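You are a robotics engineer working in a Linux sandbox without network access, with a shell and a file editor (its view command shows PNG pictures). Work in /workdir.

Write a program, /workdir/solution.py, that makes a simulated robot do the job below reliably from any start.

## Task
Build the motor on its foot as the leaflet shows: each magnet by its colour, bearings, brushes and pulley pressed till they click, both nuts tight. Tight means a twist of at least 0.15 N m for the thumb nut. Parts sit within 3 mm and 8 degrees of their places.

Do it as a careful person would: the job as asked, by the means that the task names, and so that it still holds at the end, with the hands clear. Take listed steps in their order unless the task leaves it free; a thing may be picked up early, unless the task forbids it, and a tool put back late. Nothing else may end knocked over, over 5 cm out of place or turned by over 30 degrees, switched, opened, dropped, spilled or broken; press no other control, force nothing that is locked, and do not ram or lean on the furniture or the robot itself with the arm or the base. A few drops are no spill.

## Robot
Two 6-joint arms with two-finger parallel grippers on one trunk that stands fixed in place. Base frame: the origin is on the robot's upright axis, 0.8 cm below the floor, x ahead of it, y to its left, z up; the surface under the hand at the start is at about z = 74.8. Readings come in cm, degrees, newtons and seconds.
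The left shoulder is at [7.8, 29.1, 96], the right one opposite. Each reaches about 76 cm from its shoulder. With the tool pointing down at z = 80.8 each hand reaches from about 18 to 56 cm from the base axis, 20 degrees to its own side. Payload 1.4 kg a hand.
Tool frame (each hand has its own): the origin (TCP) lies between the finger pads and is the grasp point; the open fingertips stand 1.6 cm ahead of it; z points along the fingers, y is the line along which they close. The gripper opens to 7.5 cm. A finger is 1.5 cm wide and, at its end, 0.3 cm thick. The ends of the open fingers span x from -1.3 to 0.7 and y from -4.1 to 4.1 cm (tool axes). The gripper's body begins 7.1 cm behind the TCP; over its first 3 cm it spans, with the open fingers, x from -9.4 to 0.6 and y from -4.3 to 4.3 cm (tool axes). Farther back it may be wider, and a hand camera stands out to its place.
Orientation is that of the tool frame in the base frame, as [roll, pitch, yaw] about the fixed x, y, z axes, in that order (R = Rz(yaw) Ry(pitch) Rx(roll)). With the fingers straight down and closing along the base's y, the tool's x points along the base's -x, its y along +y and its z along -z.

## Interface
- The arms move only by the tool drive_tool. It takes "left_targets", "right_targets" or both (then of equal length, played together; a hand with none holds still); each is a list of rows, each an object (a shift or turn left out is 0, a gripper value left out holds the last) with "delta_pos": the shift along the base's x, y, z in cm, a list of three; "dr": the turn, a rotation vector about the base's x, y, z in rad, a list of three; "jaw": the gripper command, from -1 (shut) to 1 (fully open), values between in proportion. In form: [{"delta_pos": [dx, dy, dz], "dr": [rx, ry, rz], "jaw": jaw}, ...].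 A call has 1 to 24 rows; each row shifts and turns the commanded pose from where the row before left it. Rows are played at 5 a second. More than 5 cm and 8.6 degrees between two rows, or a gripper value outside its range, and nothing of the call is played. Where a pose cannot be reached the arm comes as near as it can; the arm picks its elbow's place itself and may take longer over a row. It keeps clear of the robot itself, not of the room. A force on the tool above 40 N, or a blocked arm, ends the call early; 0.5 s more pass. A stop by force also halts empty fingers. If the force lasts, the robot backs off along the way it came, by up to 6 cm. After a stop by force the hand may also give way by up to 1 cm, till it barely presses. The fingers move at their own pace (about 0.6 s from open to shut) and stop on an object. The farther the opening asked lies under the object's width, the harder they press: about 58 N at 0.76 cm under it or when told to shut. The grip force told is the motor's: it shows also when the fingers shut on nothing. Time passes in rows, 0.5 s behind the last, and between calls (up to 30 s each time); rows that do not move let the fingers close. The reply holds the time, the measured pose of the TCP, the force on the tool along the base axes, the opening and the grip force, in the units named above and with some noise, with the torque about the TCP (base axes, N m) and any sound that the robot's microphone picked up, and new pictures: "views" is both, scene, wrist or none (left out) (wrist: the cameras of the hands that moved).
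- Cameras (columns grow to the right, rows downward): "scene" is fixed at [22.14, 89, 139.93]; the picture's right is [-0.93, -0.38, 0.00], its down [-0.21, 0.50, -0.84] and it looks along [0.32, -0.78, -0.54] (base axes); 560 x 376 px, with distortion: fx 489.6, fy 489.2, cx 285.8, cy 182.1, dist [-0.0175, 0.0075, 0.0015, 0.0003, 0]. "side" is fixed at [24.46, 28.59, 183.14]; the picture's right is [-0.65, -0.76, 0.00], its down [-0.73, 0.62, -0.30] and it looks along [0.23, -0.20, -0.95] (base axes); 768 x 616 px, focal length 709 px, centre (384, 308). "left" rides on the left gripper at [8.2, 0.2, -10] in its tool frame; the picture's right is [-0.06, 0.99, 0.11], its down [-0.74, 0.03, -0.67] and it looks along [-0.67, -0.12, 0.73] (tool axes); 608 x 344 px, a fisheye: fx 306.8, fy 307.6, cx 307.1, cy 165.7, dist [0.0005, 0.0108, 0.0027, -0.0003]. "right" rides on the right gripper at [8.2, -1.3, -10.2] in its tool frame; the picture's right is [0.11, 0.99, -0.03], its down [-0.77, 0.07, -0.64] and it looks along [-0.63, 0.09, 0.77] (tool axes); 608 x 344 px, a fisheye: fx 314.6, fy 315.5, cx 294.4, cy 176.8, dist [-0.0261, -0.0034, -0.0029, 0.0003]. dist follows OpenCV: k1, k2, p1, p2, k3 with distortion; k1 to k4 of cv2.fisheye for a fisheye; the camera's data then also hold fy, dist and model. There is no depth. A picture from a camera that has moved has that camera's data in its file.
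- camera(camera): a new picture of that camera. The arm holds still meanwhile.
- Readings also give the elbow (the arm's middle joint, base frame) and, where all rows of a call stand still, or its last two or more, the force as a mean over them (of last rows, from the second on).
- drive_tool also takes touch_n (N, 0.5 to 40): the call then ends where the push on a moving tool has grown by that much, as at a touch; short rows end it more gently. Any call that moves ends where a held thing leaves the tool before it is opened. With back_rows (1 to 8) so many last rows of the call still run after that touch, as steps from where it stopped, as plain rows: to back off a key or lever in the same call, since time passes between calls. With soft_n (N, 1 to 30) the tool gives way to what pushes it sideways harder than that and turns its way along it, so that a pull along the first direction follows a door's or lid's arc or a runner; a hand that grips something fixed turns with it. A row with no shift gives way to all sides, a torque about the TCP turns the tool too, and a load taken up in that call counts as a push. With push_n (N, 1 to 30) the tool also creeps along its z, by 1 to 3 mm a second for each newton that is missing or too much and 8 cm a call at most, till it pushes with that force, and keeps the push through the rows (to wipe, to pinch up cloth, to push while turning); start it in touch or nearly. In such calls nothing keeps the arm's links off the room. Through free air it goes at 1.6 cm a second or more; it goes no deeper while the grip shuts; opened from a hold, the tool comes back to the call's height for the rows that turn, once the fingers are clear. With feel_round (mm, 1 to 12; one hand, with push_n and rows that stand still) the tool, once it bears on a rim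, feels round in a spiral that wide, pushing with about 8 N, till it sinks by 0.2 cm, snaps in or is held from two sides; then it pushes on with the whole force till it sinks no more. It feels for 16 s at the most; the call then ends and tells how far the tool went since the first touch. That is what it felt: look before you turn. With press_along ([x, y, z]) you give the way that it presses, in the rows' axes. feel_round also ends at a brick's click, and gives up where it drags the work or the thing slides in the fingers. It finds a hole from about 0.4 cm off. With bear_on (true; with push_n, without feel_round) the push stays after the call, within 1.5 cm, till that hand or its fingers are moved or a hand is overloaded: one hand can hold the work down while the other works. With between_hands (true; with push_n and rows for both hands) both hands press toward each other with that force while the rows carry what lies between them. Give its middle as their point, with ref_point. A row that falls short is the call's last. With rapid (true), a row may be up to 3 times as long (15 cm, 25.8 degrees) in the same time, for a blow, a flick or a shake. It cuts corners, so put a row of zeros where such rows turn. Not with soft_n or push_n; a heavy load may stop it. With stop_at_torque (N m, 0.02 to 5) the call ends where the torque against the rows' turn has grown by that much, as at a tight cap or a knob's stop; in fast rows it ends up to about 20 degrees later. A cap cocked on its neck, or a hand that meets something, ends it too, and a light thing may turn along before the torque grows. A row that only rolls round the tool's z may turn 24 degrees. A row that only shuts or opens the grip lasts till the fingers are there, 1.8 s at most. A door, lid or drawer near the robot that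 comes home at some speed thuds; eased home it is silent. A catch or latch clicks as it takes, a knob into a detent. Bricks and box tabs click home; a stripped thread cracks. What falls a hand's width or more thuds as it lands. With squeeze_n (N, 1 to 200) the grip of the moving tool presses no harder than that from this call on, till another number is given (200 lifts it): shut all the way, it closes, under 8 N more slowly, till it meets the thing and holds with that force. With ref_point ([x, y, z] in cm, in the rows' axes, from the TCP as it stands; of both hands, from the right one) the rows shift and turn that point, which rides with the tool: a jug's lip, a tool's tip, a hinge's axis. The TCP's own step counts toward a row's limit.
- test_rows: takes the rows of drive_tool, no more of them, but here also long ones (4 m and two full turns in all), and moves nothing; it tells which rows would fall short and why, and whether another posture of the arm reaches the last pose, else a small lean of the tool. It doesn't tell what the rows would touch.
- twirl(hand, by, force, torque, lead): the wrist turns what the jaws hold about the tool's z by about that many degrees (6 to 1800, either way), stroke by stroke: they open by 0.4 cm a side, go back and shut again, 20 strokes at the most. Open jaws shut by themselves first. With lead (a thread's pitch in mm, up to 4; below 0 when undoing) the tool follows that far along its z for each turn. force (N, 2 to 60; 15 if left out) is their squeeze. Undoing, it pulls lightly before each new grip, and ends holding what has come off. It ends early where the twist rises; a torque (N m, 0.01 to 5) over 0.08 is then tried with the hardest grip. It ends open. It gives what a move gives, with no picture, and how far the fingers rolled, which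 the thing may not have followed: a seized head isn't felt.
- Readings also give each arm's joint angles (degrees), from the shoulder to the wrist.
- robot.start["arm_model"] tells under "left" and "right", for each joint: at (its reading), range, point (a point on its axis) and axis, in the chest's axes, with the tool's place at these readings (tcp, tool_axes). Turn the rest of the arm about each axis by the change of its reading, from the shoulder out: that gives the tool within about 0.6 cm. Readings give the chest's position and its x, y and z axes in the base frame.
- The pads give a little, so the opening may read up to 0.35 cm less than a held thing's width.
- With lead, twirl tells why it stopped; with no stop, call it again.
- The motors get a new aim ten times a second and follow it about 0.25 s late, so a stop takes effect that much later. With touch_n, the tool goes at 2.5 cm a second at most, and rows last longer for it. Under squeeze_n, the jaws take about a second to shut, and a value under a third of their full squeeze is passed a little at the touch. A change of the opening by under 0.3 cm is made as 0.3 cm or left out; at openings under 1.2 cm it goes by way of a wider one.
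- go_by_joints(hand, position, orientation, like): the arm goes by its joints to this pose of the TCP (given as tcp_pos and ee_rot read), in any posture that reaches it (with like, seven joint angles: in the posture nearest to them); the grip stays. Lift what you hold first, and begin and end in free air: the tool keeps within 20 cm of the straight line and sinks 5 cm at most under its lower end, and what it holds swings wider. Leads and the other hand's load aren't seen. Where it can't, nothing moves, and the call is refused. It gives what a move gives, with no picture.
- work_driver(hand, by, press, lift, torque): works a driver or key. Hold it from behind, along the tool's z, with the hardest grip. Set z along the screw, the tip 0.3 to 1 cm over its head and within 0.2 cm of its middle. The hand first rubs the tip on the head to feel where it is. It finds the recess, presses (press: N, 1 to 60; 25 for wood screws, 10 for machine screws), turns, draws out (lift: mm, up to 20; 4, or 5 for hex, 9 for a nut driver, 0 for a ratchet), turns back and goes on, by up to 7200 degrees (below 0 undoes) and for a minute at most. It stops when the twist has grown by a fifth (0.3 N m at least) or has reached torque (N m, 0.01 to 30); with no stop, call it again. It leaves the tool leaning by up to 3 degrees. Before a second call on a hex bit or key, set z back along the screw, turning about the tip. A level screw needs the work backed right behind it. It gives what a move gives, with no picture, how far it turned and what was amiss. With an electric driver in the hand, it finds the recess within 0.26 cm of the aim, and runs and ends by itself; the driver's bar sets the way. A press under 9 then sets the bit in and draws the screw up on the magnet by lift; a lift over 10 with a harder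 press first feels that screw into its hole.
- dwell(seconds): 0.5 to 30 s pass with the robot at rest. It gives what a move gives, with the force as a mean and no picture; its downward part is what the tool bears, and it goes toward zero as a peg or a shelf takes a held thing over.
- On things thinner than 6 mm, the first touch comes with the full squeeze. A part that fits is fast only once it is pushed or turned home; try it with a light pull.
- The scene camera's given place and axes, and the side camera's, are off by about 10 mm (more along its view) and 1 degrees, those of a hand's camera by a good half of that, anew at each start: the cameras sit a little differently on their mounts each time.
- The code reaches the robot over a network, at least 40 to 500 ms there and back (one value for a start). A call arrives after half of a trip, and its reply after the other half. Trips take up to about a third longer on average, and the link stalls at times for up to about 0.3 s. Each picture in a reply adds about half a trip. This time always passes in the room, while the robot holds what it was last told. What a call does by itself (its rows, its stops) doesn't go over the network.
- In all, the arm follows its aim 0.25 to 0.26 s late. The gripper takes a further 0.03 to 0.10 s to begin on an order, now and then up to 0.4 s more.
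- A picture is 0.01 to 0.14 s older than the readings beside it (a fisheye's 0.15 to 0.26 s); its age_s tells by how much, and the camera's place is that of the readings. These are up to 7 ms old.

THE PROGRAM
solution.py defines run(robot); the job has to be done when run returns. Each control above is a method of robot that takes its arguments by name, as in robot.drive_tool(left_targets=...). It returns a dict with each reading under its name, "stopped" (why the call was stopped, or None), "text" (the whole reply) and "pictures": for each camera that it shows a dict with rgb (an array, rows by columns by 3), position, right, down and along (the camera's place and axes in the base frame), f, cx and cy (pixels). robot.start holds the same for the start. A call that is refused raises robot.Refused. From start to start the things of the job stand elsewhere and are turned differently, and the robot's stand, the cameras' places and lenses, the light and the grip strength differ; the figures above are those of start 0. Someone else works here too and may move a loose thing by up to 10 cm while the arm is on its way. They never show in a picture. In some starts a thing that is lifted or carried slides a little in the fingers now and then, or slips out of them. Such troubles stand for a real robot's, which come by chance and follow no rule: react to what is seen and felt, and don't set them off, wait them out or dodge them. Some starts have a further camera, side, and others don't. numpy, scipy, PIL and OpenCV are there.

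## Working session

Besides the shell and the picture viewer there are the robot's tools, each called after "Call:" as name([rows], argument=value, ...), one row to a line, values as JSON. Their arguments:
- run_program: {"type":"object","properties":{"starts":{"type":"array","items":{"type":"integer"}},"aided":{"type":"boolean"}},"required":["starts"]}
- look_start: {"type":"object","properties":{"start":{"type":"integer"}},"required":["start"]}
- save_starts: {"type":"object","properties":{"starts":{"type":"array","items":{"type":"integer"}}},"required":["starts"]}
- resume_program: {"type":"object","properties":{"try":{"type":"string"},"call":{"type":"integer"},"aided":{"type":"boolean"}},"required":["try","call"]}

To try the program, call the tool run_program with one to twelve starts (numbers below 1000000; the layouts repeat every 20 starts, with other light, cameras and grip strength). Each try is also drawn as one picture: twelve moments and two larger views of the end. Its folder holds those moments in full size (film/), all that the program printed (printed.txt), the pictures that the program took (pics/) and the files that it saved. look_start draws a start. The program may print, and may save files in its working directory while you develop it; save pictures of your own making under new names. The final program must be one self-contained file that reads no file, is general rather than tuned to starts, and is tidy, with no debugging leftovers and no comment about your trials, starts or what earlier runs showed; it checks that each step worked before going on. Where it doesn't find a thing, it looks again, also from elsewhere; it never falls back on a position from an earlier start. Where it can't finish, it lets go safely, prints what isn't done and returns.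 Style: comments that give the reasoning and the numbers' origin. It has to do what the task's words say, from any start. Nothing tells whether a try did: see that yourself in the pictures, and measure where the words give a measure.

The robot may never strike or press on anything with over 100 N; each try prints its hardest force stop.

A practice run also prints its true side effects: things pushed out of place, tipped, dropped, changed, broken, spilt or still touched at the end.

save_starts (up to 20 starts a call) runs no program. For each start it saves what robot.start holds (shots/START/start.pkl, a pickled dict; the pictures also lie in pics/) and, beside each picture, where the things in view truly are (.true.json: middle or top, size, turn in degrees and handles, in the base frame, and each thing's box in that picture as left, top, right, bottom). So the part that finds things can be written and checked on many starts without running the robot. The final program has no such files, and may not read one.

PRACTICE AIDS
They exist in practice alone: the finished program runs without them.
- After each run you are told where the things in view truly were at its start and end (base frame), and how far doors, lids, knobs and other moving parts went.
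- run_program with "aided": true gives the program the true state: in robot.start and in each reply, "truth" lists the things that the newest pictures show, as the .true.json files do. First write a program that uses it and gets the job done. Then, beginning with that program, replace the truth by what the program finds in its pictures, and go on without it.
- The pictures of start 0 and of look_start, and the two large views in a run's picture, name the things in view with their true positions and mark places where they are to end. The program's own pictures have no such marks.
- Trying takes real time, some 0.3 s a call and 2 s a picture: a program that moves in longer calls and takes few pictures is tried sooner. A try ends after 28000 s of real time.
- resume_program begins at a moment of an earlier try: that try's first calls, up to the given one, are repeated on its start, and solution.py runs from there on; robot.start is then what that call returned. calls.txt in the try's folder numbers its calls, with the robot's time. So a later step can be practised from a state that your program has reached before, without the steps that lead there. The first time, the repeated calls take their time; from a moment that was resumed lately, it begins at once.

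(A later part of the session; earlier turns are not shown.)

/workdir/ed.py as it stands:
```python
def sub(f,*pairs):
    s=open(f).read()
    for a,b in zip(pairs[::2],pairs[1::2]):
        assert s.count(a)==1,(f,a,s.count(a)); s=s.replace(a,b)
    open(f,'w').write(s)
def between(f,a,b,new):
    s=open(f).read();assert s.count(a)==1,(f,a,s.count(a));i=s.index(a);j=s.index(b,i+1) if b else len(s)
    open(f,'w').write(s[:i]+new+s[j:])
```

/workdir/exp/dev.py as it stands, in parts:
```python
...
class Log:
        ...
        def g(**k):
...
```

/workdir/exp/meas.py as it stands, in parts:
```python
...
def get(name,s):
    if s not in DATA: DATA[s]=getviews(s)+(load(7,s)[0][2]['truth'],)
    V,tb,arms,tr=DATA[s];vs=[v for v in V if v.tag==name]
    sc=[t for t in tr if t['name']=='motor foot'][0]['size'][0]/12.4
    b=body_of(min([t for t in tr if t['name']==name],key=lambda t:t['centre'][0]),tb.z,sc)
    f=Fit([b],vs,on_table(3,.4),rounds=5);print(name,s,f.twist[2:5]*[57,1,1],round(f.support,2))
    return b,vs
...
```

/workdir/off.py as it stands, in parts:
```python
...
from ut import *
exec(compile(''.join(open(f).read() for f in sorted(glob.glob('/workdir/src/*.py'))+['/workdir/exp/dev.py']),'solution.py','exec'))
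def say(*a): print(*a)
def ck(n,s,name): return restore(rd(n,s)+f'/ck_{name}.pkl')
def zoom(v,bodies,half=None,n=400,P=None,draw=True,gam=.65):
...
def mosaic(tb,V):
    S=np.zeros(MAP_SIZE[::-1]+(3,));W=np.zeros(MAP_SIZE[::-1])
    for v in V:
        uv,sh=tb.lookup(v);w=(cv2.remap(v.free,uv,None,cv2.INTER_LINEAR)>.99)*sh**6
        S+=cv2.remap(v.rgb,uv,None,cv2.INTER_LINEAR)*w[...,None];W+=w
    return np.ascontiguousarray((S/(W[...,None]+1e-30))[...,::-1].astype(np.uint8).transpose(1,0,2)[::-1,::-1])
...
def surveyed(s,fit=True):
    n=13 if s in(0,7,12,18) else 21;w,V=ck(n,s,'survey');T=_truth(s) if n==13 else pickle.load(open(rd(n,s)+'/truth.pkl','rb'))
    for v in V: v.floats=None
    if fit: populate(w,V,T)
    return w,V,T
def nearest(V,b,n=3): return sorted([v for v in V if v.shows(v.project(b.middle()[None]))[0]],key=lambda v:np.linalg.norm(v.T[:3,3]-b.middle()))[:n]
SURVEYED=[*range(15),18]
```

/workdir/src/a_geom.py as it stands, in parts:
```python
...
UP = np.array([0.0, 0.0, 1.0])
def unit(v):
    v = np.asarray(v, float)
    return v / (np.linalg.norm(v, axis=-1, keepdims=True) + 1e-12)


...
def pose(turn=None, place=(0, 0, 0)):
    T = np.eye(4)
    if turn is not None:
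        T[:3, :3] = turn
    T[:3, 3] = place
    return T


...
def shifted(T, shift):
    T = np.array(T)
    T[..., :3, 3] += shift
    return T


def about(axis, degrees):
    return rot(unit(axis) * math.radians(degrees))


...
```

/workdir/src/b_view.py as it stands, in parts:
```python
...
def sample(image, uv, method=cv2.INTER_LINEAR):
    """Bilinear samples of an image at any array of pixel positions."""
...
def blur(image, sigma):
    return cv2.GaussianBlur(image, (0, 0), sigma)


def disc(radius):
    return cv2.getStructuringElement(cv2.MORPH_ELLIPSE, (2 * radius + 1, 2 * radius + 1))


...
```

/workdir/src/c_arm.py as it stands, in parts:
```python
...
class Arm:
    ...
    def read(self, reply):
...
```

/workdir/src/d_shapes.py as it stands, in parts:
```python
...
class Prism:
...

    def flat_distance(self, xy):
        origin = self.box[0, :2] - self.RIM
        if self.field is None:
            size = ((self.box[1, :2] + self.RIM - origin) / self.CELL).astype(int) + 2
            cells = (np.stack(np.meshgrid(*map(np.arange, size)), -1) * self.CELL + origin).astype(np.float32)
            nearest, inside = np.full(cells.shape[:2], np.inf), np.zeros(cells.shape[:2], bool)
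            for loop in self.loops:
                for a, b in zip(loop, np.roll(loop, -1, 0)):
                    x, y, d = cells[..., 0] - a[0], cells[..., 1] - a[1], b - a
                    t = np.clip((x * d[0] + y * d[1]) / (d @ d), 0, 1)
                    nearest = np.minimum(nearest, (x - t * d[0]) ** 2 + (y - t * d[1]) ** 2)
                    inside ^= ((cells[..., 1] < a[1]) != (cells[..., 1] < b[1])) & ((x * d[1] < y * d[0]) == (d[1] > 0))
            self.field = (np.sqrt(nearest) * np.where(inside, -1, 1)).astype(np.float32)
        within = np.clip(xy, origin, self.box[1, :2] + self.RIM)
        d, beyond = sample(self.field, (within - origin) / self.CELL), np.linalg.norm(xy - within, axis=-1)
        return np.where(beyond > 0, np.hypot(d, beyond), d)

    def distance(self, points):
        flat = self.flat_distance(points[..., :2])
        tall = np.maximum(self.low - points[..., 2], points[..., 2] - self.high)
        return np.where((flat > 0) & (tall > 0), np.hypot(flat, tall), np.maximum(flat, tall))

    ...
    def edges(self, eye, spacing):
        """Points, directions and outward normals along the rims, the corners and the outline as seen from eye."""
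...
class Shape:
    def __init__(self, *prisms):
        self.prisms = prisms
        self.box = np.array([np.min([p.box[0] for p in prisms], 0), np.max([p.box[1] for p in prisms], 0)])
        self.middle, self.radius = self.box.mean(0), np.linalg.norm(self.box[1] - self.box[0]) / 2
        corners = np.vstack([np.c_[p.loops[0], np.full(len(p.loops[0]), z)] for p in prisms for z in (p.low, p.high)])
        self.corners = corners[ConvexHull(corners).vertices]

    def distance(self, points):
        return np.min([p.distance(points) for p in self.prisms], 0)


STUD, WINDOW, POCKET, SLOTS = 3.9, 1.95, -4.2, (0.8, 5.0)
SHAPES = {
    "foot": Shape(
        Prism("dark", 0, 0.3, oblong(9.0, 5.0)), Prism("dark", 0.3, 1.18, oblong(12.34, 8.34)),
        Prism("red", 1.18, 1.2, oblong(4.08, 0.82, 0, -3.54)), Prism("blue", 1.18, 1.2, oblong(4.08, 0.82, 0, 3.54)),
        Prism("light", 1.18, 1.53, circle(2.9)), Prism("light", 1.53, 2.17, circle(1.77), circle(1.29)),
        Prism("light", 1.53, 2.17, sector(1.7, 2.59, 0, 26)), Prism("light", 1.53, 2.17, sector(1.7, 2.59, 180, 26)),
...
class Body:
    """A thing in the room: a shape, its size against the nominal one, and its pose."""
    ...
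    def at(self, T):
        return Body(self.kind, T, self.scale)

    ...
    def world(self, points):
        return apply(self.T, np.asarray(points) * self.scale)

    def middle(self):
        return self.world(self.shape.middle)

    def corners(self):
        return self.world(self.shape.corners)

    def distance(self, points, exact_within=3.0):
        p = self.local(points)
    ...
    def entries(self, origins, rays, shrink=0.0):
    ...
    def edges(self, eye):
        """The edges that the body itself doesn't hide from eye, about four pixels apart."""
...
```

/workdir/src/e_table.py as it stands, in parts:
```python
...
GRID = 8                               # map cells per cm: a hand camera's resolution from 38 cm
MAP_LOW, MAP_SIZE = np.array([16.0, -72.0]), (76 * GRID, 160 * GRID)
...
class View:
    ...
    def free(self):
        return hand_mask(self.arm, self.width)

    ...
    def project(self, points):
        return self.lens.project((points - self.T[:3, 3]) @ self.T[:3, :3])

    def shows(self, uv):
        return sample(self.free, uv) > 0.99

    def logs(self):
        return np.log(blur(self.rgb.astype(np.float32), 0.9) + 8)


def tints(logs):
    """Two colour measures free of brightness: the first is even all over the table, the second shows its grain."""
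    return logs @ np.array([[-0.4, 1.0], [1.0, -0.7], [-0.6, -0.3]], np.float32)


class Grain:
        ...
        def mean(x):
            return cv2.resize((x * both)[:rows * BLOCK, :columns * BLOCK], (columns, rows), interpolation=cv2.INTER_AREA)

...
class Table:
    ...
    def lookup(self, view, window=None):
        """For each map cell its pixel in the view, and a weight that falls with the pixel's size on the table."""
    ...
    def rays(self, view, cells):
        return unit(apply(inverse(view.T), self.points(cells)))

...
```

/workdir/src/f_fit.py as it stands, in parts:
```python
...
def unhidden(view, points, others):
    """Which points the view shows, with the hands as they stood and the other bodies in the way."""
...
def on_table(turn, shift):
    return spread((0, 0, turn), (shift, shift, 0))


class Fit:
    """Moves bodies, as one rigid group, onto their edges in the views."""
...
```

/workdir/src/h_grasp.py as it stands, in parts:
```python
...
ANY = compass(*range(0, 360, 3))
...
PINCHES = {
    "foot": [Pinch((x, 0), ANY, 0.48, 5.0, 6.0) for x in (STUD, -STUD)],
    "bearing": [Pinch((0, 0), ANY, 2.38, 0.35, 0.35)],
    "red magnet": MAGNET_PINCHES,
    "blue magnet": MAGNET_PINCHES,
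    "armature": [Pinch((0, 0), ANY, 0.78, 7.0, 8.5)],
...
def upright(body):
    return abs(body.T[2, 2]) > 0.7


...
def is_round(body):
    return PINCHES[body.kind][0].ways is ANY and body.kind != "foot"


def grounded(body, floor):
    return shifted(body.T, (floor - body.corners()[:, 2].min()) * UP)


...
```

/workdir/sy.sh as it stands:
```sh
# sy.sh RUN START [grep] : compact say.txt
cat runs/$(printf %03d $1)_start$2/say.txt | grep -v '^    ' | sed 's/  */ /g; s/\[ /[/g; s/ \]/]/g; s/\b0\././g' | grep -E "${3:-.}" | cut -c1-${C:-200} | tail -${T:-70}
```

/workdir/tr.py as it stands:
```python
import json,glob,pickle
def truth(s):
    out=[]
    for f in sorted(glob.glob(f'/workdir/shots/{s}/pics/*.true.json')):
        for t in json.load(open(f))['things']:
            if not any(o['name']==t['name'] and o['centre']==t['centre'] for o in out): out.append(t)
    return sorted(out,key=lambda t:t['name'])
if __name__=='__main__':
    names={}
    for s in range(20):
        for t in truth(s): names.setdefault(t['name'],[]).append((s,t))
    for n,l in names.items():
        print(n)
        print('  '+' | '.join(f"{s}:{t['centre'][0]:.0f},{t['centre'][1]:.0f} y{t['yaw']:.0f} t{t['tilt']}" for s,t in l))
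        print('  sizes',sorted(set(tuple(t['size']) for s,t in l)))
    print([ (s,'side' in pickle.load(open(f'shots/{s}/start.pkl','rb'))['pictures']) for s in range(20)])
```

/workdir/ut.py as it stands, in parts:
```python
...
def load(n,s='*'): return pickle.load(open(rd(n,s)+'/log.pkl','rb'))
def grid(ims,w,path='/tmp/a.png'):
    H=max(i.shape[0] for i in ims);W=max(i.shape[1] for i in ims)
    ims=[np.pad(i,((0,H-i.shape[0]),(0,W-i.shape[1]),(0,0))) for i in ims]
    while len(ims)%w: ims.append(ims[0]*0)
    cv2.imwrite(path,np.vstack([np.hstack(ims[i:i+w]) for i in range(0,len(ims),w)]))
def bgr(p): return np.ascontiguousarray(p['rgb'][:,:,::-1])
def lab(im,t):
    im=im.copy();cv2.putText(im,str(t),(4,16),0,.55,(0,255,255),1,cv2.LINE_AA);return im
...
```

```bash
cd /workdir && T=200 C=170 sh sy.sh 22 12 '^#(8[0-9][0-9]|9[1-5][0-9]) ' | grep -vE 'File|raise|====' | head -24; cat > /tmp/a.py <<'E'
exec(open('/workdir/off.py').read())
L=load(22,12);ims=[]
for j in range(926-870,952-870):
    n,k,o=L[j]
    if n=='camera': ims.append(lab(cv2.resize(bgr(o['pictures'][k['camera']])[:,110:500],None,fx=.95,fy=.95),j+870));print(j+870,[(t['name'][-4:],t['centre'],t['yaw'],t['tilt']) for t in o['truth'] if t['name'] in('motor foot','thumb nut') and t['centre'][1]<20])
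    elif len(k['left_targets'])>1: print(j+870,len(k['left_targets']),o['left_joint angles'],o['left_contact_force'],o['left_wrist_torque'],o['left_grip_width'])
grid(ims,3)
E
python3 /tmp/a.py
```

```text
#880 t1503 scoop right -16 44 skew -.03469785950320859 [.01 -.02 -.02] .0 [-4.74 .01 1.05]
#884 t1509 at 2.08 [-4.04 .21 1.45] [-7.6 -3.3 5.1]
#887 t1513 at 1.78 [-4.02 .31 1.33] [-13.7 -6.8 6.6]
#890 t1516 at 1.49 [-4.03 .49 1.31] [-9.1 -4.9 5.5]
#894 t1518 width .0 1.09 skew 2 moved [. . . .] sup .00
#896 t1524 FAIL the fingers missed the brush Traceback (most recent call last):
#896 t1524 fetch nut hops 1 cost 2.8 .6s
#899 t1535 pick nut left lean -0 open 3.8 [.01 .01 .02 -.01] sup .51
#910 t1549 width 1.91 2.00 skew -0 moved [-.01 .01 .01 -.01] sup .45
#911 t1552 stroke .0 -160.0
#917 t1570 motor moved [-.12 -.05 -.01] sup .45
#919 t1577 weight .1 hold change [-.02 -2.27 .02 -.1 .01 .06] sup .54 47 [.64 .87 .69 .25 .12 .35]
#926 t1584 aimed 1 [-.02 -.01 .] h .44 [-.2 -2.08 -.01]
#928 t1588 enter (0, 0) at [-.04 .02 -.12]]>
#932 t1598 motor moved [.37 .04 .02] sup .38
#935 t1606 motor moved [-.22 -.1 -.08] sup .12
#935 t1606 stroke 0 None extra .20 tq .11 tip [-.09 .11 9.48] nut [3.76 .03 8.94] .29 back [-.17 -. -.3] [73.6, 82.0] [0]
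#948 t1627 motor moved [-1.66 -.49 .13] sup .30
#951 t1636 motor moved [-.18 -.04 .09] sup .10
#951 t1636 stroke 1 None extra .80 tq .08 tip [.41 -1.35 9.45] nut [3.88 .05 8.75] .10 back [1.44 1.62 -.8] [73.6, 81.9] [0]
#951 t1636 CHECKPOINT nut1
#951 t1636 fetch nut hops 1 cost 2.9 .4s
#954 t1646 pick nut left lean 1 open 3.8 [-.01 -.01 .02 -.01] sup .47
#957 t1651 refit [. .01 -.01] err [.03 -.01 -.04] [.03 -.01 -.04]
926 [('foot', [38.0, 1.2, 78.1], -117.0, 0), (' nut', [44.6, 14.2, 74.3], -162.0, 0), (' nut', [36.3, -2.2, 83.6], -106.0, 0)]
927 7 [42.7, 53.2, 0.0, 58.6, 70.2, 88.7, 38.9] [-2.6, 3.8, 2.9] [0.02, 0.1, 0.01] 1.88
928 [('foot', [38.0, 1.2, 78.1], -117.0, 0), (' nut', [44.6, 14.2, 74.3], -162.0, 0), (' nut', [36.2, -2.1, 83.1], -106.0, 1)]
929 24 [51.9, 40.7, 0.0, 81.4, 58.1, 89.3, -97.1] [5.3, -6.4, 0.6] [-0.16, 0.12, 0.08] 1.88
930 4 [51.4, 39.5, 0.0, 83.5, 57.4, 89.4, -106.0] [5.5, -8.3, 1.4] [0.08, 0.1, 0.11] 1.88
931 3 [51.3, 39.5, 0.0, 83.5, 57.4, 89.3, -106.2] [-0.7, 0.5, -1.5] [0.0, -0.03, 0.02] 3.37
932 [('foot', [38.0, 1.2, 78.1], -117.0, 0), (' nut', [44.6, 14.2, 74.3], -162.0, 0), (' nut', [36.3, -2.1, 82.6], 98.0, 0)]
933 24 [41.8, 52.0, 0.0, 59.9, 69.0, 86.7, 35.9] [10.8, -6.0, -0.5] [-0.06, 0.21, -0.09] 3.37
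934 3 [41.6, 51.5, 0.0, 61.7, 67.6, 87.9, 44.5] [9.6, -8.4, -0.3] [0.02, 0.14, -0.1] 3.37
935 [('foot', [37.4, 1.2, 78.1], -123.0, 0), (' nut', [44.6, 14.2, 74.3], -162.0, 0), (' nut', [35.4, -1.9, 82.6], 45.0, 0)]
944 3 [42.3, 51.3, 0.0, 62.7, 67.3, 89.3, 44.5] [4.4, -3.5, 1.5] [0.07, 0.03, 0.01] 1.85
945 24 [52.7, 40.2, 0.0, 81.9, 59.9, 87.6, -97.2] [1.9, -4.5, 3.2] [-0.15, -0.14, 0.16] 1.88
946 4 [52.3, 39.0, 0.0, 84.0, 59.4, 87.4, -105.5] [0.0, -5.0, 3.6] [-0.28, -0.19, 0.08] 1.88
947 3 [52.0, 39.0, 0.0, 84.0, 59.3, 87.2, -105.8] [-2.2, 2.3, -0.8] [-0.09, -0.03, -0.04] 3.37
948 [('foot', [37.4, 1.2, 78.1], -124.0, 0), (' nut', [44.6, 14.2, 74.3], -162.0, 0), (' nut', [35.4, -1.8, 82.5], -116.0, 0)]
949 24 [44.6, 50.7, 0.0, 62.6, 67.8, 84.6, 30.1] [4.1, -9.2, -0.3] [0.0, 0.16, 0.01] 3.33
950 4 [43.6, 49.4, 0.0, 65.1, 66.0, 85.8, 45.7] [4.9, -9.8, 1.3] [-0.09, 0.05, -0.04] 3.37
951 [('foot', [37.9, 2.0, 78.1], -126.0, 0), (' nut', [44.6, 14.2, 74.3], -162.0, 0), (' nut', [35.8, -0.9, 82.5], -143.0, 0)]
```

View /tmp/a.png

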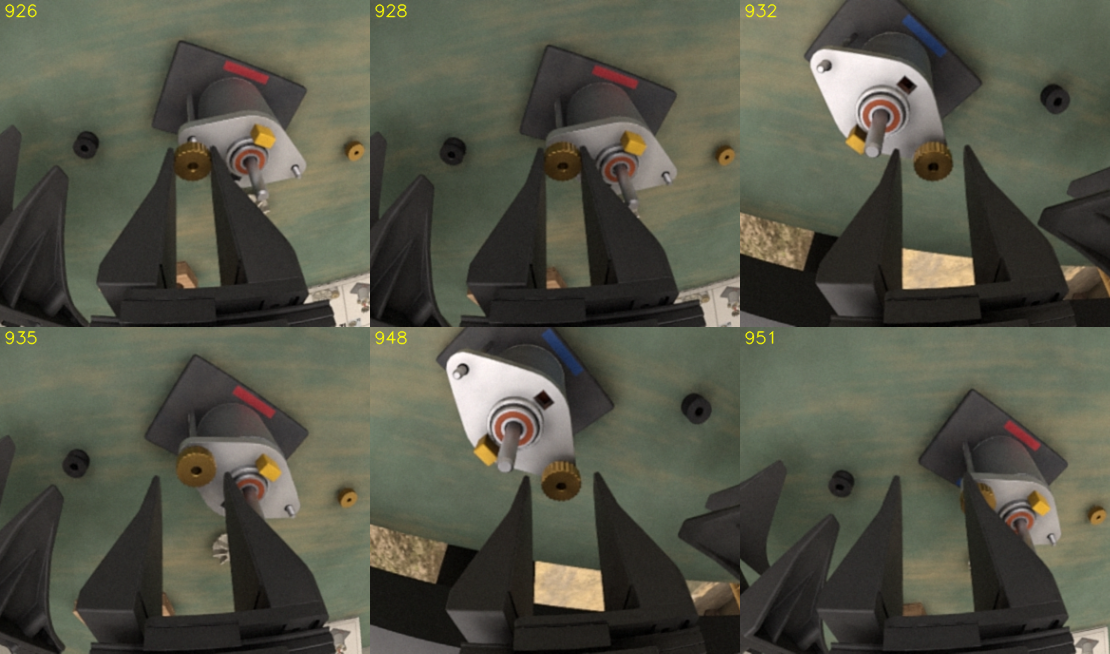

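```bash
cd /workdir && cat > /tmp/a.py <<'E'
exec(open('/workdir/off.py').read())
L=load(22,12);np.set_printoptions(precision=1)
for j in (929,931,933):
    n,k,o=L[j-870];r=k['left_targets'];p=np.cumsum([x['delta_pos'] for x in r],0);print(j,o['clock']-L[j-871][2].get('clock',L[j-872][2].get('clock',0)));print(p.T,np.degrees(np.cumsum([x['dr'] for x in r],0).T))
for j in (927,929,930,931,933,934):print(L[j-870][2]['left_tcp_pos'],L[j-870][2]['left_ee_rot'])
w=ck(22,12,'nut1');print(w.arms[0].friction,w.arms[0].offset)
E
python3 /tmp/a.py
```

```text
929 6.7000000000000455
[[ 0.6  0.7  0.7  0.3  0.2  0.2  0.2  0.2  0.2  0.6  0.6  0.6  0.6  0.5  0.5  0.5  0.4  0.4  0.4  0.3  0.3  0.3  0.2  0.1]
 [-0.5 -0.5 -0.5 -0.1 -0.  -0.  -0.  -0.  -0.  -0.5 -0.5 -0.5 -0.5 -0.5 -0.4 -0.4 -0.4 -0.4 -0.3 -0.3 -0.3 -0.2 -0.1 -0.1]
 [ 2.7  2.7  2.7  0.7  0.6  0.5  0.5  0.5  0.4  2.4  2.4  2.3  2.3  2.2  2.2  2.1  2.1  2.   2.   1.9  1.9  1.8  1.7  1.7]] [[  -2.3   -2.6   -2.9   -0.4   -0.4   -0.6   -0.8   -1.    -1.2   -3.7   -3.8   -3.7   -3.6   -3.5   -3.5   -3.4   -3.3   -3.3   -3.2   -3.2   -3.1   -3.1   -3.1   -3. ]
 [  -3.7   -4.5   -5.3   -2.7   -2.3   -2.1   -1.9   -1.6   -1.4   -3.7   -4.    -4.    -4.    -4.    -4.1   -4.1   -4.1   -4.    -4.    -4.    -3.9   -3.8   -3.8   -3.7]
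 [  -1.1   -5.1   -9.    -9.   -16.3  -23.6  -30.9  -38.2  -45.5  -45.5  -52.9  -60.2  -67.5  -74.8  -82.1  -89.4  -96.8 -104.1 -111.4 -118.7 -126.  -133.3 -140.6 -148. ]]
931 1.6000000000001364
[[-0.1  0.   0.1]
 [-0.2 -0.3 -0.3]
 [-1.  -0.7 -0.4]] [[0.6 0.4 0.2]
 [0.9 0.5 0. ]
 [0.8 0.8 0.8]]
933 7.0
[[-0.6 -0.9 -0.9 -1.  -1.  -0.7 -0.5 -0.5 -0.5 -0.5 -0.6 -0.6 -0.6 -0.6 -0.5 -0.5 -0.5 -0.5 -0.   0.1  0.1  0.1  0.2  0.2]
 [-0.  -0.3 -0.3 -0.3 -0.4  0.   0.2  0.1  0.1  0.1  0.  -0.  -0.  -0.1 -0.1 -0.1 -0.2 -0.2 -0.7 -0.7 -0.8 -0.8 -0.8 -0.8]
 [-1.  -0.6 -0.6 -0.6 -0.6 -0.6 -0.6 -0.6 -0.6 -0.6 -0.5 -0.5 -0.5 -0.5 -0.5 -0.5 -0.5 -0.5  1.5  1.6  1.6  1.6  1.6  1.6]] [[  0.9   1.4   1.7   2.1   2.5   2.5   2.9   3.3   3.6   4.    4.4   4.7   5.1   5.4   5.8   6.2   6.5   6.9   4.3   4.2   4.2   4.2   4.3   4.3]
 [  1.7   2.    1.9   1.8   1.7   1.7   1.6   1.5   1.4   1.3   1.2   1.1   1.    0.9   0.8   0.7   0.6   0.5  -2.   -2.   -1.7  -1.5  -1.2  -1. ]
 [  0.4   7.6  15.   22.3  29.4  30.1  37.7  45.   52.2  59.5  66.8  74.   81.3  88.6  95.8 103.1 110.3 117.6 117.6 124.9 132.1 139.4 146.7 154. ]]
[36.09, -2.04, 84.47] [179.7, -2.4, 176.2]
[36.2, -1.74, 84.0] [-179.9, 0.8, 31.1]
[36.42, -1.57, 83.97] [-179.8, 0.7, 22.6]
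[36.39, -1.55, 83.92] [-179.7, 0.8, 22.5]
[36.34, -1.8, 84.85] [-177.9, -2.7, 174.1]
[36.5, -2.06, 84.44] [-179.0, -2.1, -177.2]
[[0.3 0.6 0.5 0.8 0.7 0.8]
 [0.  0.1 0.1 0.3 0.  0. ]] [ 0.1  0.2  0.1 -0.9  0.5 -2.2]
```

```bash
cd /workdir; cat > exp/col1.py <<'E'
exec(open('/workdir/off.py').read())
D={};ims=[]
for s in SURVEYED:
    w,V,T=surveyed(s);pickle.dump([(b.kind,b.T,b.scale) for b in w.room.bodies],open(f'/tmp/bodies{s}.pkl','wb'))
    ims.append(lab(cv2.resize(mosaic(w.table,V),None,fx=.3,fy=.3,interpolation=cv2.INTER_AREA),s))
    for b in w.room.bodies:
        for v in nearest(V,b,3):
            uv,sh=w.table.lookup(v);uv=uv[::8,::8][(sh[::8,::8]>0)&(w.table.weight[::8,::8]>0)];uv=uv[v.shows(uv)];L=v.logs();tb=np.median(sample(L,uv),0)
            c=v.project(b.corners());g=np.stack(np.meshgrid(*[np.arange(int(a),int(z)+1) for a,z in zip(c.min(0),c.max(0))]),-1).astype(float)
            e=b.entries(v.T[:3,3],v.lens.rays(g.reshape(-1,2))@v.T[:3,:3].T);k=np.where(np.isfinite(e.min(0)),e.argmin(0),-1).reshape(g.shape[:2])
            for col in {p.colour for p in b.shape.prisms}:
                m=np.isin(k,[i for i,p in enumerate(b.shape.prisms) if p.colour==col])&v.shows(g);m2=cv2.erode(np.pad(m,1).astype(np.uint8),disc(1))[1:-1,1:-1]>0
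                if m2.sum()>2: D.setdefault((b.kind,col),[]).append((s,tb,sample(L,g[m2])))
pickle.dump(D,open('/tmp/col.pkl','wb'));grid(ims,4)
E
OMP_NUM_THREADS=1 python3 exp/col1.py; cat > /tmp/b.py <<'E'
import pickle,numpy as np
np.set_printoptions(precision=2,suppress=True)
D=pickle.load(open('/tmp/col.pkl','rb'));M=np.array([[0,1,0],[1,-1,0],[0,1,-1.]]).T
tb=np.array([t for l in D.values() for s,t,x in l])@M;print('table',*np.percentile(tb,[3,50,97],axis=0).T)
for k,l in sorted(D.items(),key=lambda k:k[0][::-1]):
    m=np.array([np.median(x-t,0)@M for s,t,x in l]);a=np.array([np.median(x,0)@M for s,t,x in l]);sd=np.median([(x@M).std(0) for s,t,x in l],0)
    print('%-18s'%' '.join(k),'rel',np.median(m,0),m.std(0),'abs',np.median(a,0),a.std(0),'within',sd)
E
python3 /tmp/b.py
```

```text
table [4.57 4.87 5.29] [-0.26 -0.1   0.01] [0.18 0.26 0.34]
blue magnet blue   rel [-0.22 -0.4  -0.78] [0.12 0.09 0.12] abs [ 4.66 -0.49 -0.52] [0.23 0.12 0.11] within [0.13 0.05 0.05]
foot blue          rel [-0.25 -0.29 -0.76] [0.1  0.06 0.08] abs [ 4.62 -0.42 -0.48] [0.22 0.06 0.06] within [0.03 0.06 0.04]
nut brass          rel [-0.    0.31  0.53] [0.21 0.05 0.13] abs [4.87 0.2  0.79] [0.26 0.07 0.15] within [0.27 0.05 0.11]
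spacer brass       rel [-0.19  0.31  0.46] [0.22 0.06 0.12] abs [4.66 0.19 0.71] [0.31 0.07 0.12] within [0.26 0.05 0.13]
armature copper    rel [-0.43  0.76  0.42] [0.26 0.16 0.27] abs [4.5  0.63 0.68] [0.38 0.18 0.28] within [0.11 0.05 0.08]
fan cream          rel [ 0.29  0.14 -0.11] [0.11 0.03 0.04] abs [5.2  0.05 0.13] [0.18 0.05 0.04] within [0.2  0.01 0.03]
brush dark         rel [-0.68  0.17 -0.05] [0.44 0.1  0.16] abs [4.31 0.09 0.24] [0.48 0.1  0.16] within [0.16 0.05 0.15]
foot dark          rel [-0.44  0.13 -0.24] [0.09 0.03 0.04] abs [4.4  0.02 0.01] [0.21 0.05 0.04] within [0.13 0.04 0.04]
pulley dark        rel [-0.78  0.11 -0.2 ] [0.19 0.04 0.04] abs [4.18 0.02 0.04] [0.29 0.05 0.05] within [0.35 0.02 0.05]
foot light         rel [ 0.23  0.12 -0.23] [0.11 0.04 0.05] abs [5.14 0.01 0.02] [0.19 0.05 0.04] within [0.15 0.01 0.01]
shield light       rel [ 0.32  0.1  -0.22] [0.15 0.04 0.04] abs [5.3  0.03 0.03] [0.19 0.05 0.04] within [0.2  0.01 0.03]
bearing orange     rel [0.08 0.46 0.04] [0.11 0.09 0.08] abs [4.99 0.36 0.28] [0.19 0.1  0.09] within [0.02 0.02 0.03]
foot red           rel [-0.57  1.07 -0.18] [0.1  0.12 0.09] abs [4.29 0.92 0.07] [0.22 0.11 0.11] within [0.05 0.09 0.02]
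red magnet red     rel [-0.75  1.18 -0.13] [0.12 0.2  0.15] abs [4.13 1.07 0.1 ] [0.26 0.2  0.16] within [0.15 0.13 0.04]
armature steel     rel [-0.48  0.33  0.  ] [0.29 0.17 0.1 ] abs [4.4  0.21 0.23] [0.38 0.17 0.1 ] within [0.32 0.17 0.09]
bearing steel      rel [-0.15  0.19 -0.13] [0.21 0.06 0.06] abs [4.76 0.08 0.11] [0.24 0.07 0.06] within [0.23 0.06 0.04]
can steel          rel [-0.55  0.06 -0.13] [0.13 0.04 0.05] abs [ 4.35 -0.04  0.11] [0.22 0.07 0.05] within [0.25 0.03 0.04]
foot steel         rel [-0.3   0.1  -0.14] [0.1  0.03 0.05] abs [ 4.54 -0.    0.12] [0.17 0.06 0.06] within [0.3  0.03 0.05]
block wood         rel [0.18 0.33 0.17] [0.09 0.04 0.05] abs [5.08 0.2  0.42] [0.17 0.06 0.07] within [0.33 0.03 0.07]
brush yellow       rel [0.24 0.31 0.81] [0.18 0.09 0.28] abs [5.1  0.17 1.01] [0.24 0.09 0.3 ] within [0.28 0.03 0.2 ]
```

View /tmp/a.png

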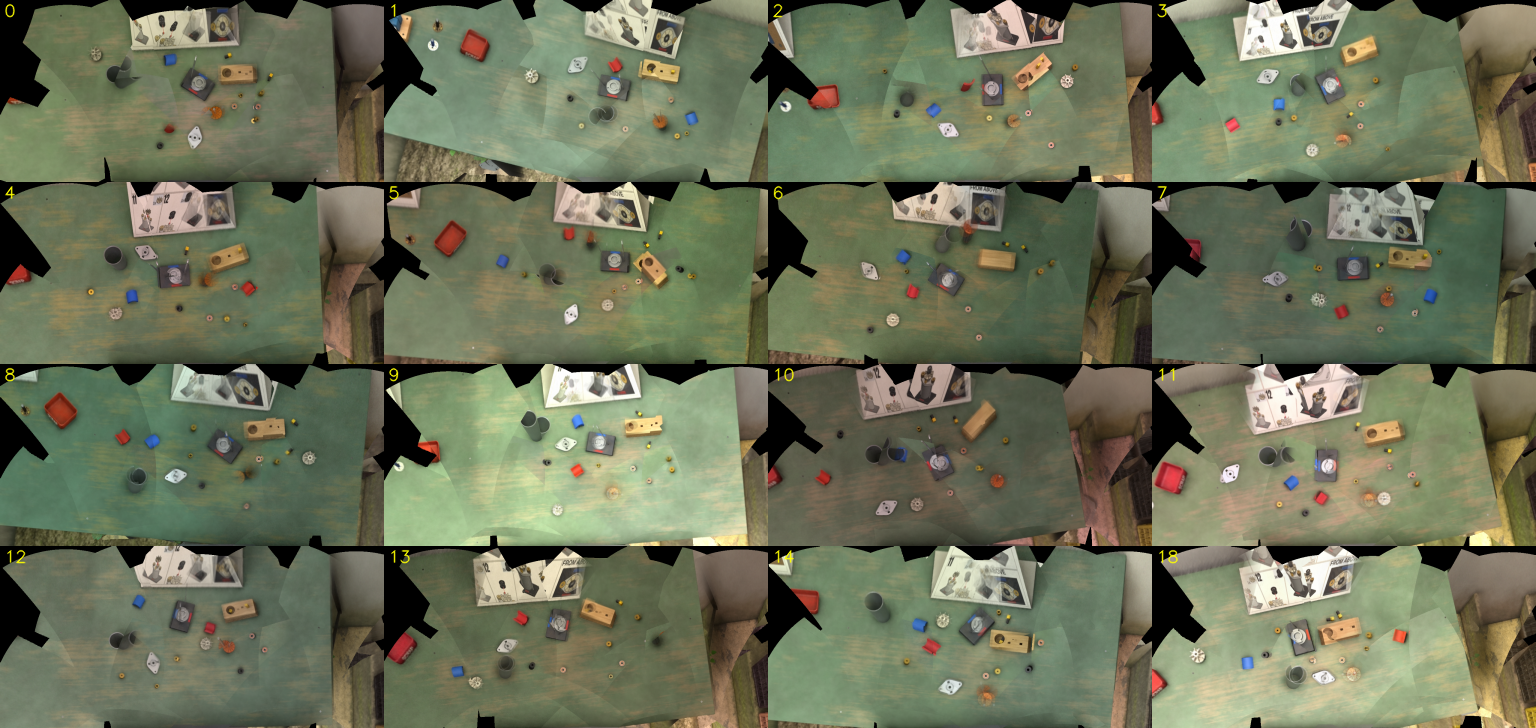

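```bash
cd /workdir && cat > src/i_find.py <<'E'


# ---------------------------------------------------------------- finding the parts

# Mean and spread of each material's log brightness, red over green and green over blue, all against the table's.
COLOURS = {
    "dark": ((-0.6, 0.12, -0.21), (0.4, 0.07, 0.08)), "steel": ((-0.35, 0.1, -0.13), (0.42, 0.09, 0.08)),
    "light": ((0.25, 0.11, -0.22), (0.28, 0.06, 0.06)), "cream": ((0.22, 0.14, -0.11), (0.28, 0.05, 0.06)),
    "red": ((-0.65, 1.1, -0.13), (0.35, 0.27, 0.18)), "blue": ((-0.25, -0.36, -0.75), (0.32, 0.16, 0.18)),
    "brass": ((-0.15, 0.3, 0.48), (0.38, 0.08, 0.18)), "yellow": ((0.2, 0.3, 0.9), (0.36, 0.1, 0.25)),
    "copper": ((-0.4, 0.75, 0.4), (0.4, 0.18, 0.28)), "orange": ((0.0, 0.44, 0.02), (0.3, 0.13, 0.1)),
    "wood": ((0.0, 0.34, 0.18), (0.4, 0.06, 0.09))}
CHANNEL = {name: k for k, name in enumerate(COLOURS)}
# The colour that gives a part away, and how many there are; large ones first, as they hide and mimic the small ones.
KIT = {"foot": ("dark", 1), "block": ("wood", 1), "can": ("steel", 1), "armature": ("copper", 1), "shield": ("light", 1),
       "fan": ("cream", 1), "red magnet": ("red", 1), "blue magnet": ("blue", 1), "pulley": ("dark", 1),
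       "bearing": ("orange", 2), "nut": ("brass", 2), "brush": ("yellow", 2), "spacer": ("brass", 1)}


def likeness(misses):
    """Near 1 within two spreads, and a half at 2.8."""
    return 1 / (1 + ((misses ** 2).sum(-1) / 8) ** 3)


def faces(kind):
    """The ways in which a part may lie, each with the turns about the upright that look different."""
    up, over, side, back, edge = (about(axis, turn) for axis, turn in [([1, 0, 0], a) for a in (0, 180, 90, -90)] + [([0, 1, 0], 90)])
    full, half = range(0, 360, 15), range(0, 180, 15)
    return {"foot": [(up, full)], "block": [(up, full), (over, half)], "shield": [(up, half), (over, half)],
            "magnet": [(side, half), (up, full), (back, half)], "brush": [(side, full), (edge, full), (up, half[::2]), (over, half[::2])],
            "armature": [(up, [0]), (about([1, 0, 0], 68), full), (about([1, 0, 0], 108), full)], "fan": [(up, [0, 15, 30]), (over, [0])],
            "nut": [(up, [0]), (over, [0]), (side, full[::2])]}.get(kind.split()[-1], [(up, [0]), (side, half)])


class Finder:
    """Looks for parts in registered views: colour suggests places, the outline picks the pose, the edges confirm it."""
    CELL = 4                           # map cells to a cell of the search

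    def __init__(self, room, views, known=()):
        self.room, self.table, self.views, self.known = room, room.table, views, []
        self.cells = self.table.points(np.stack(np.meshgrid(*(np.arange(0, n, self.CELL) for n in MAP_SIZE)), -1) + 1.5)
        self.maps = [self.materials(view) for view in views]
        self.votes = {height: [self.voters(view, height) for view in views] for height in (0.6, 2.6)}
        for body in known:
            self.explain(body)

    def materials(self, view):
        """For each pixel, in 255ths, how like each material it is, and last how unlike the table."""
        logs = np.log(blur(view.rgb.astype(np.float32), 0.6) + 8)
        tint = tints(logs) - self.table.tint[view.arm.side]
        bare = (np.abs(tint[..., 0]) < 0.06) * (np.abs(tint[..., 1]) < 0.2) * view.free
        light, share = (cv2.resize(blur(cv2.resize(a.astype(np.float32), None, fx=1 / 8, fy=1 / 8, interpolation=cv2.INTER_AREA), 6), a.shape[::-1])
                        for a in (bare * logs[..., 1], bare))
        bright = logs[..., 1] - (light + 0.01 * light.sum() / (share.sum() + 1e-6)) / (share + 0.01)
        colour = np.dstack([bright, tint @ np.linalg.inv([[-0.4, 1], [0.6, 0.3]])]).astype(np.float32)
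        # The table's grain is redder than its ground, and shadows make it darker.
        thing = 1 - likeness((np.dstack([bright, tint]) - [-0.06, 0, 0.06]) / [0.13, 0.028, 0.075])
        layers = [likeness((colour - np.float32(mean)) / np.float32(width)) * thing for mean, width in COLOURS.values()]
        return (255 * np.array([*layers, thing]) * view.free).astype(np.uint8)

    def pixels(self, view, points):
        uv = view.project(points).round().astype(np.int32)
        return np.clip(uv[..., 1], 0, view.lens.shape[0] - 1), np.clip(uv[..., 0], 0, view.lens.shape[1] - 1)

    def voters(self, view, height):
        pixels = self.pixels(view, self.cells + height * UP)
        return pixels, view.free[pixels] / (1 + (np.linalg.norm(self.cells - view.T[:3, 3], axis=-1) / 45) ** 6).astype(np.float32)

    def explain(self, body):
        """Takes a body's own pixels out of the search."""
        self.known.append(body)
        own = [CHANNEL[prism.colour] for prism in body.shape.prisms]
        for view, maps in zip(self.views, self.maps):
            mask = np.zeros(view.lens.shape, np.uint8)
            if unit(body.middle() - view.T[:3, 3]) @ view.T[:3, 2] > 0.3:
                for prism in body.shape.prisms:
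                    cv2.fillConvexPoly(mask, cv2.convexHull(view.project(body.world(prism.corners())).round().astype(np.int32)), 1)
                rows, columns = cv2.dilate(mask, disc(2)).nonzero()
                maps[:, rows, columns] = maps[:, rows, columns] * (1 - maps[own][:, rows, columns].max(0) / 255)
                maps[-1, rows, columns] = 0

    def places(self, kind, count):
        """Points on the table where most views show a patch of the part's colour and size."""
        channel, radius = CHANNEL[KIT[kind][0]], np.sort(np.ptp(SHAPES[kind].box, axis=0))[1] / 2 * GRID / self.CELL
        merit = np.zeros(self.cells.shape[:2], np.float32)
        for votes in self.votes.values():
            share = sum(maps[channel][pixels] * weight for maps, (pixels, weight) in zip(self.maps, votes)) / (sum(w for _, w in votes) + 0.1)
            share = (share / 255) ** 2
            merit = np.maximum(merit, blur(share, 0.5 * radius) - blur(share, 1.3 * radius + 1))
        found = []
        while len(found) < count and merit.max() > (0.2 * found[0][0] if found else 0.005):
            found.append((merit.max(), self.cells.reshape(-1, 3)[merit.argmax()]))
            merit[np.linalg.norm(self.cells - found[-1][1], axis=-1) < radius * self.CELL / GRID + 1] = 0
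        return [place for _, place in found]

    def witnesses(self, body, count=3):
        """The views that show a place best."""
        points = body.corners()[::3] * 0.7 + 0.3 * body.middle()
        merits = [unhidden(view, points, self.known).mean() / ((view.T[:3, 3] - body.middle()) ** 2).sum() for view in self.views]
        return [k for k in np.argsort(merits)[:-count - 1:-1] if merits[k] > 0.25 * max(merits)]

    def overlap(self, body, which, shifts):
        """For each shift of the body, the share that its outline and colours have in common with what is seen there."""
        common, joint, size = np.zeros(len(shifts)), np.full(len(shifts), 5.0), 26
        for k in which:
            view, maps, eye = self.views[k], self.maps[k], self.views[k].T[:3, 3]
            axes = np.linalg.svd((body.middle() - eye)[None])[2][1:]
            steps = np.linspace(-1, 1, size) * (np.abs((body.corners() - body.middle()) @ axes.T).max() * 1.25 + 0.25)
            points = body.middle() + np.stack(np.meshgrid(steps, steps), -1).reshape(-1, 2) @ axes
            rays = unit(points - eye)
            depths = body.entries(eye, rays)
            inside = np.isfinite(depths.min(0))
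            points[inside] = eye + rays[inside] * depths.min(0)[inside, None]
            outside = cv2.distanceTransform((~inside).reshape(size, size).astype(np.uint8), cv2.DIST_L2, 3).ravel()
            seen = unhidden(view, points, self.known)
            channels = np.array([CHANNEL[prism.colour] for prism in body.shape.prisms])[depths.argmin(0)[inside & seen]]
            own, round_about = (self.pixels(view, points[chosen & seen] + shifts[:, None]) for chosen in (inside, (outside > 0) & (outside < 3.2)))
            common += (0.7 * maps[(channels, *own)] + 0.3 * maps[np.unique([*channels, channels.max(initial=0)])].max(0)[own]).sum(1) / 255
            joint += len(channels) + maps[-1][round_about].sum(1) / 255
        return common / joint

    def guesses(self, kind, scale, place):
        """For each face that the part may lie on, its likeliest pose near a place, with the overlap and the views."""
        reach = 0.35 * SHAPES[kind].radius + 0.5
        shifts = np.array(list(itertools.product(*[np.linspace(-reach, reach, 11)] * 2, [0])))
        for face, turns in faces(kind):
            trials, which = [], None
            for turn in turns:
                body = Body(kind, pose(about(UP, turn) @ face), scale)
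                body.T = shifted(grounded(body, place[2]), (place - body.middle()) * [1, 1, 0])
                which = which or self.witnesses(body)
                shares = self.overlap(body, which, shifts)
                trials.append((shares.max(), body.at(shifted(body.T, shifts[shares.argmax()])), which))
            yield max(trials, key=lambda trial: trial[0])

    def confirm(self, body, which):
        """Fits a guess to the edges, and rates it by both outline and edges."""
        turn = 0 if is_round(body) and upright(body) else 7
        fit = Fit([body], [self.views[k] for k in which], on_table(turn, 0.12 + 0.05 * body.shape.radius), self.known, rounds=4, zoom=0.015)
        body.info = (self.overlap(body, which, np.zeros((1, 3)))[0], fit.support)
        return body.info[0] * math.sqrt(fit.support)

    def search(self, kind, scale, count=1, near=None):
        """The likeliest parts of a kind, best first, as pairs of rating and body."""
        places = self.places(kind, count + 3)
        for block in (body for body in self.known if body.kind == "block" and body.T[2, 2] > 0 and kind == "brush"):
            places = [p for p in places if block.distance(p[None])[0] > 0.3] + [block.world([POCKET, 0, 0.6]), *(block.world([x, 0, 0.8]) for x in SLOTS)]
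        guesses = sorted((guess for place in places for guess in self.guesses(kind, scale, place)), key=lambda guess: -guess[0])
        rated = [(self.confirm(body, which), body) for share, body, which in guesses[:5 * count] if share > 0.2]
        found = []
        for rating, body in sorted(rated, key=lambda pair: -pair[0]):
            if all(other.distance(body.corners()).min() > -0.3 for other in self.known) and all(
                    np.linalg.norm(other.middle() - body.middle()) > 1.5 for _, other in found):
                found.append((rating, body))
        self.rated = rated
        return found
E
python3 - <<'E'
from ed import *
sub('src/d_shapes.py','''    def flat_distance(self, xy):''','''    def corners(self):
        return np.vstack([np.c_[self.loops[0], np.full(len(self.loops[0]), z)] for z in (self.low, self.high)])

    def flat_distance(self, xy):''','''np.vstack([np.c_[p.loops[0], np.full(len(p.loops[0]), z)] for p in prisms for z in (p.low, p.high)])''','np.vstack([p.corners() for p in prisms])')
E
cat > exp/det1.py <<'E'
exec(open('/workdir/off.py').read())
for s in map(int,sys.argv[1:]):
    w,V,T=surveyed(s,False);B=[Body(*b) for b in pickle.load(open(f'/tmp/bodies{s}.pkl','rb'))];sc=B[0].scale
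    t0=time.time();F=Finder(w.room,V);out=[];res=[]
    for kind,(c,n) in KIT.items():
        t1=time.time();f=F.search(kind,sc,n);o=kind[:5]
        for r,b in f[:n]:
            ts=[t for t in B if t.kind==kind];t=min(ts,key=lambda t:np.linalg.norm(t.middle()-b.middle())) if ts else b
            d=cdist(t.corners(),b.corners()).min(1).max();alt=max([q for q,u in F.rated if u is not b and np.linalg.norm(u.middle()-b.middle())<2.5],default=0)
            o+=' %.0f(%.0f)'%(100*r,100*alt)+('!!%.1f'%d if d>.3 else '');F.explain(b);res.append((b.kind,b.T,b.scale))
        out.append(o+' /%.0f'%(100*f[n][0] if len(f)>n else 0)+(' MISSING' if len(f)<n else ''))
    print(s,'%.0fs'%(time.time()-t0),', '.join(out),flush=True);pickle.dump(res,open(f'/tmp/found{s}.pkl','wb'))
E
export OMP_NUM_THREADS=1; python3 exp/det1.py 1 & python3 exp/det1.py 10; wait
```

```text
Traceback (most recent call last):
  File "/workdir/exp/det1.py", line 6, in <module>
    t1=time.time();f=F.search(kind,sc,n);o=kind[:5]
                     ~~~~~~~~^^^^^^^^^^^
  File "solution.py", line 1579, in search
    fit = self.locate(arm, body, 4, 0.3)
              ^^^^^^^^^^^^^^^^^^^^^^^^^
  File "solution.py", line 1568, in confirm
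    view = self.look(arm)
                ~~~~^^^^^
  File "solution.py", line 1252, in is_round
    def grounded(body, floor):
               ^^^^^^^^^^^^^^^
KeyError: 'block'
Traceback (most recent call last):
  File "/workdir/exp/det1.py", line 6, in <module>
    t1=time.time();f=F.search(kind,sc,n);o=kind[:5]
                     ~~~~~~~~^^^^^^^^^^^
  File "solution.py", line 1579, in search
    fit = self.locate(arm, body, 4, 0.3)
              ^^^^^^^^^^^^^^^^^^^^^^^^^
  File "solution.py", line 1568, in confirm
    view = self.look(arm)
                ~~~~^^^^^
  File "solution.py", line 1252, in is_round
    def grounded(body, floor):
               ^^^^^^^^^^^^^^^
KeyError: 'block'
```

```bash
cd /workdir && python3 - <<'E'
from ed import *
sub('src/h_grasp.py','return PINCHES[body.kind][0].ways is ANY and body.kind != "foot"','return body.kind in ("bearing", "armature", "spacer", "can", "nut", "pulley")')
sub('off.py',"exec(compile(''.join(open(f).read() for f in sorted(glob.glob('/workdir/src/*.py'))+['/workdir/exp/dev.py']),'solution.py','exec'))","_s=''.join(open(f).read() for f in sorted(glob.glob('/workdir/src/*.py'))+['/workdir/exp/dev.py']);open('/tmp/allsrc.py','w').write(_s);exec(compile(_s,'/tmp/allsrc.py','exec'))")
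E
export OMP_NUM_THREADS=1; python3 exp/det1.py 1 & python3 exp/det1.py 10; wait
```

```text
10 69s foot 52(50) /10, block 57(56) /0, can 52(30) /25, armat 57(0) /16, shiel 61(61) /20, fan 58(53) /21, red m 55(42) /35, blue  57(56) /0, pulle 54(31) /19, beari 56(30) 49(20) /18, nut 51(30) 44(25) /18, brush 40(24) 39(26) /17, space 39(28) /22
1 71s foot 56(50) /10, block 52(45) /16, can 30(20)!!34.1 /25, armat 46(0) /18, shiel 57(55) /13, fan 23(0)!!43.3 /20, red m 55(38) /21, blue  63(61) /18, pulle 56(25) /21, beari 57(24) 39(21) /14, nut 61(53) 41(24) /27, brush 31(11)!!1.0 16(16)!!25.4 /15, space 26(25)!!123.4 /26
```

```bash
cd /workdir && cat > exp/det2.py <<'E'
exec(open('/workdir/off.py').read())
ims=[]
for arg in sys.argv[1:]:
    s,kinds=arg.split(':');s=int(s)
    w,V,T=surveyed(s,False);B=[Body(*b) for b in pickle.load(open(f'/tmp/bodies{s}.pkl','rb'))];F=Finder(w.room,V,[b for b in B if b.kind=='block' and 'block' not in kinds])
    for b in [b for k in kinds.split(',') for b in B if b.kind.startswith(k)]:
        wh=F.witnesses(b);print(s,b.kind,b.middle(),'peak d',[round(float(np.linalg.norm((p-b.middle())[:2])),1) for p in F.places(b.kind,6)],'%.2f'%F.confirm(b,wh),np.array(b.info))
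        for k in wh[:2]:
            v=V[k];h=b.shape.radius*1.3;ims.append(zoom(v,[b],h,150,draw=False));rgb=v.rgb;m=F.maps[k];v.rgb=np.dstack([m[-1],m[CHANNEL[KIT[b.kind][0]]],0*m[0]]);ims.append(zoom(v,[b],h,150,draw=False,gam=1));v.rgb=rgb
grid(ims,8)
E
OMP_NUM_THREADS=1 python3 exp/det2.py 1:can,fan,brush,spacer,nut
```

```text
1 can [43.2  -4.45 76.46] peak d [24.2, 13.6, 13.5, 11.5, 36.3, 10.1] 0.34 [0.49 0.49]
1 fan [59.29 25.61 74.34] peak d [17.5, 20.9, 34.4, 38.0, 42.9, 48.2] 0.40 [0.58 0.47]
1 brush [ 61.   -23.61  74.33] peak d [8.2, 28.6, 29.3, 36.5, 1.5, 0.7] 0.00 [0.   0.36]
1 brush [ 60.03 -31.88  75.52] peak d [0.2, 25.5, 25.2, 43.0, 9.6, 8.7] 0.64 [0.84 0.58]
1 spacer [ 36.06 -38.2   73.73] peak d [3.6, 0.4, 44.0, 111.3, 122.6, 121.1] 0.53 [0.62 0.73]
1 nut [ 34.76 -34.33  73.99] peak d [0.1, 4.2, 108.3, 40.3, 119.4, 117.8] 0.61 [0.8  0.59]
1 nut [39.31  5.45 73.99] peak d [40.0, 43.9, 71.3, 0.3, 80.9, 79.1] 0.41 [0.51 0.65]
```

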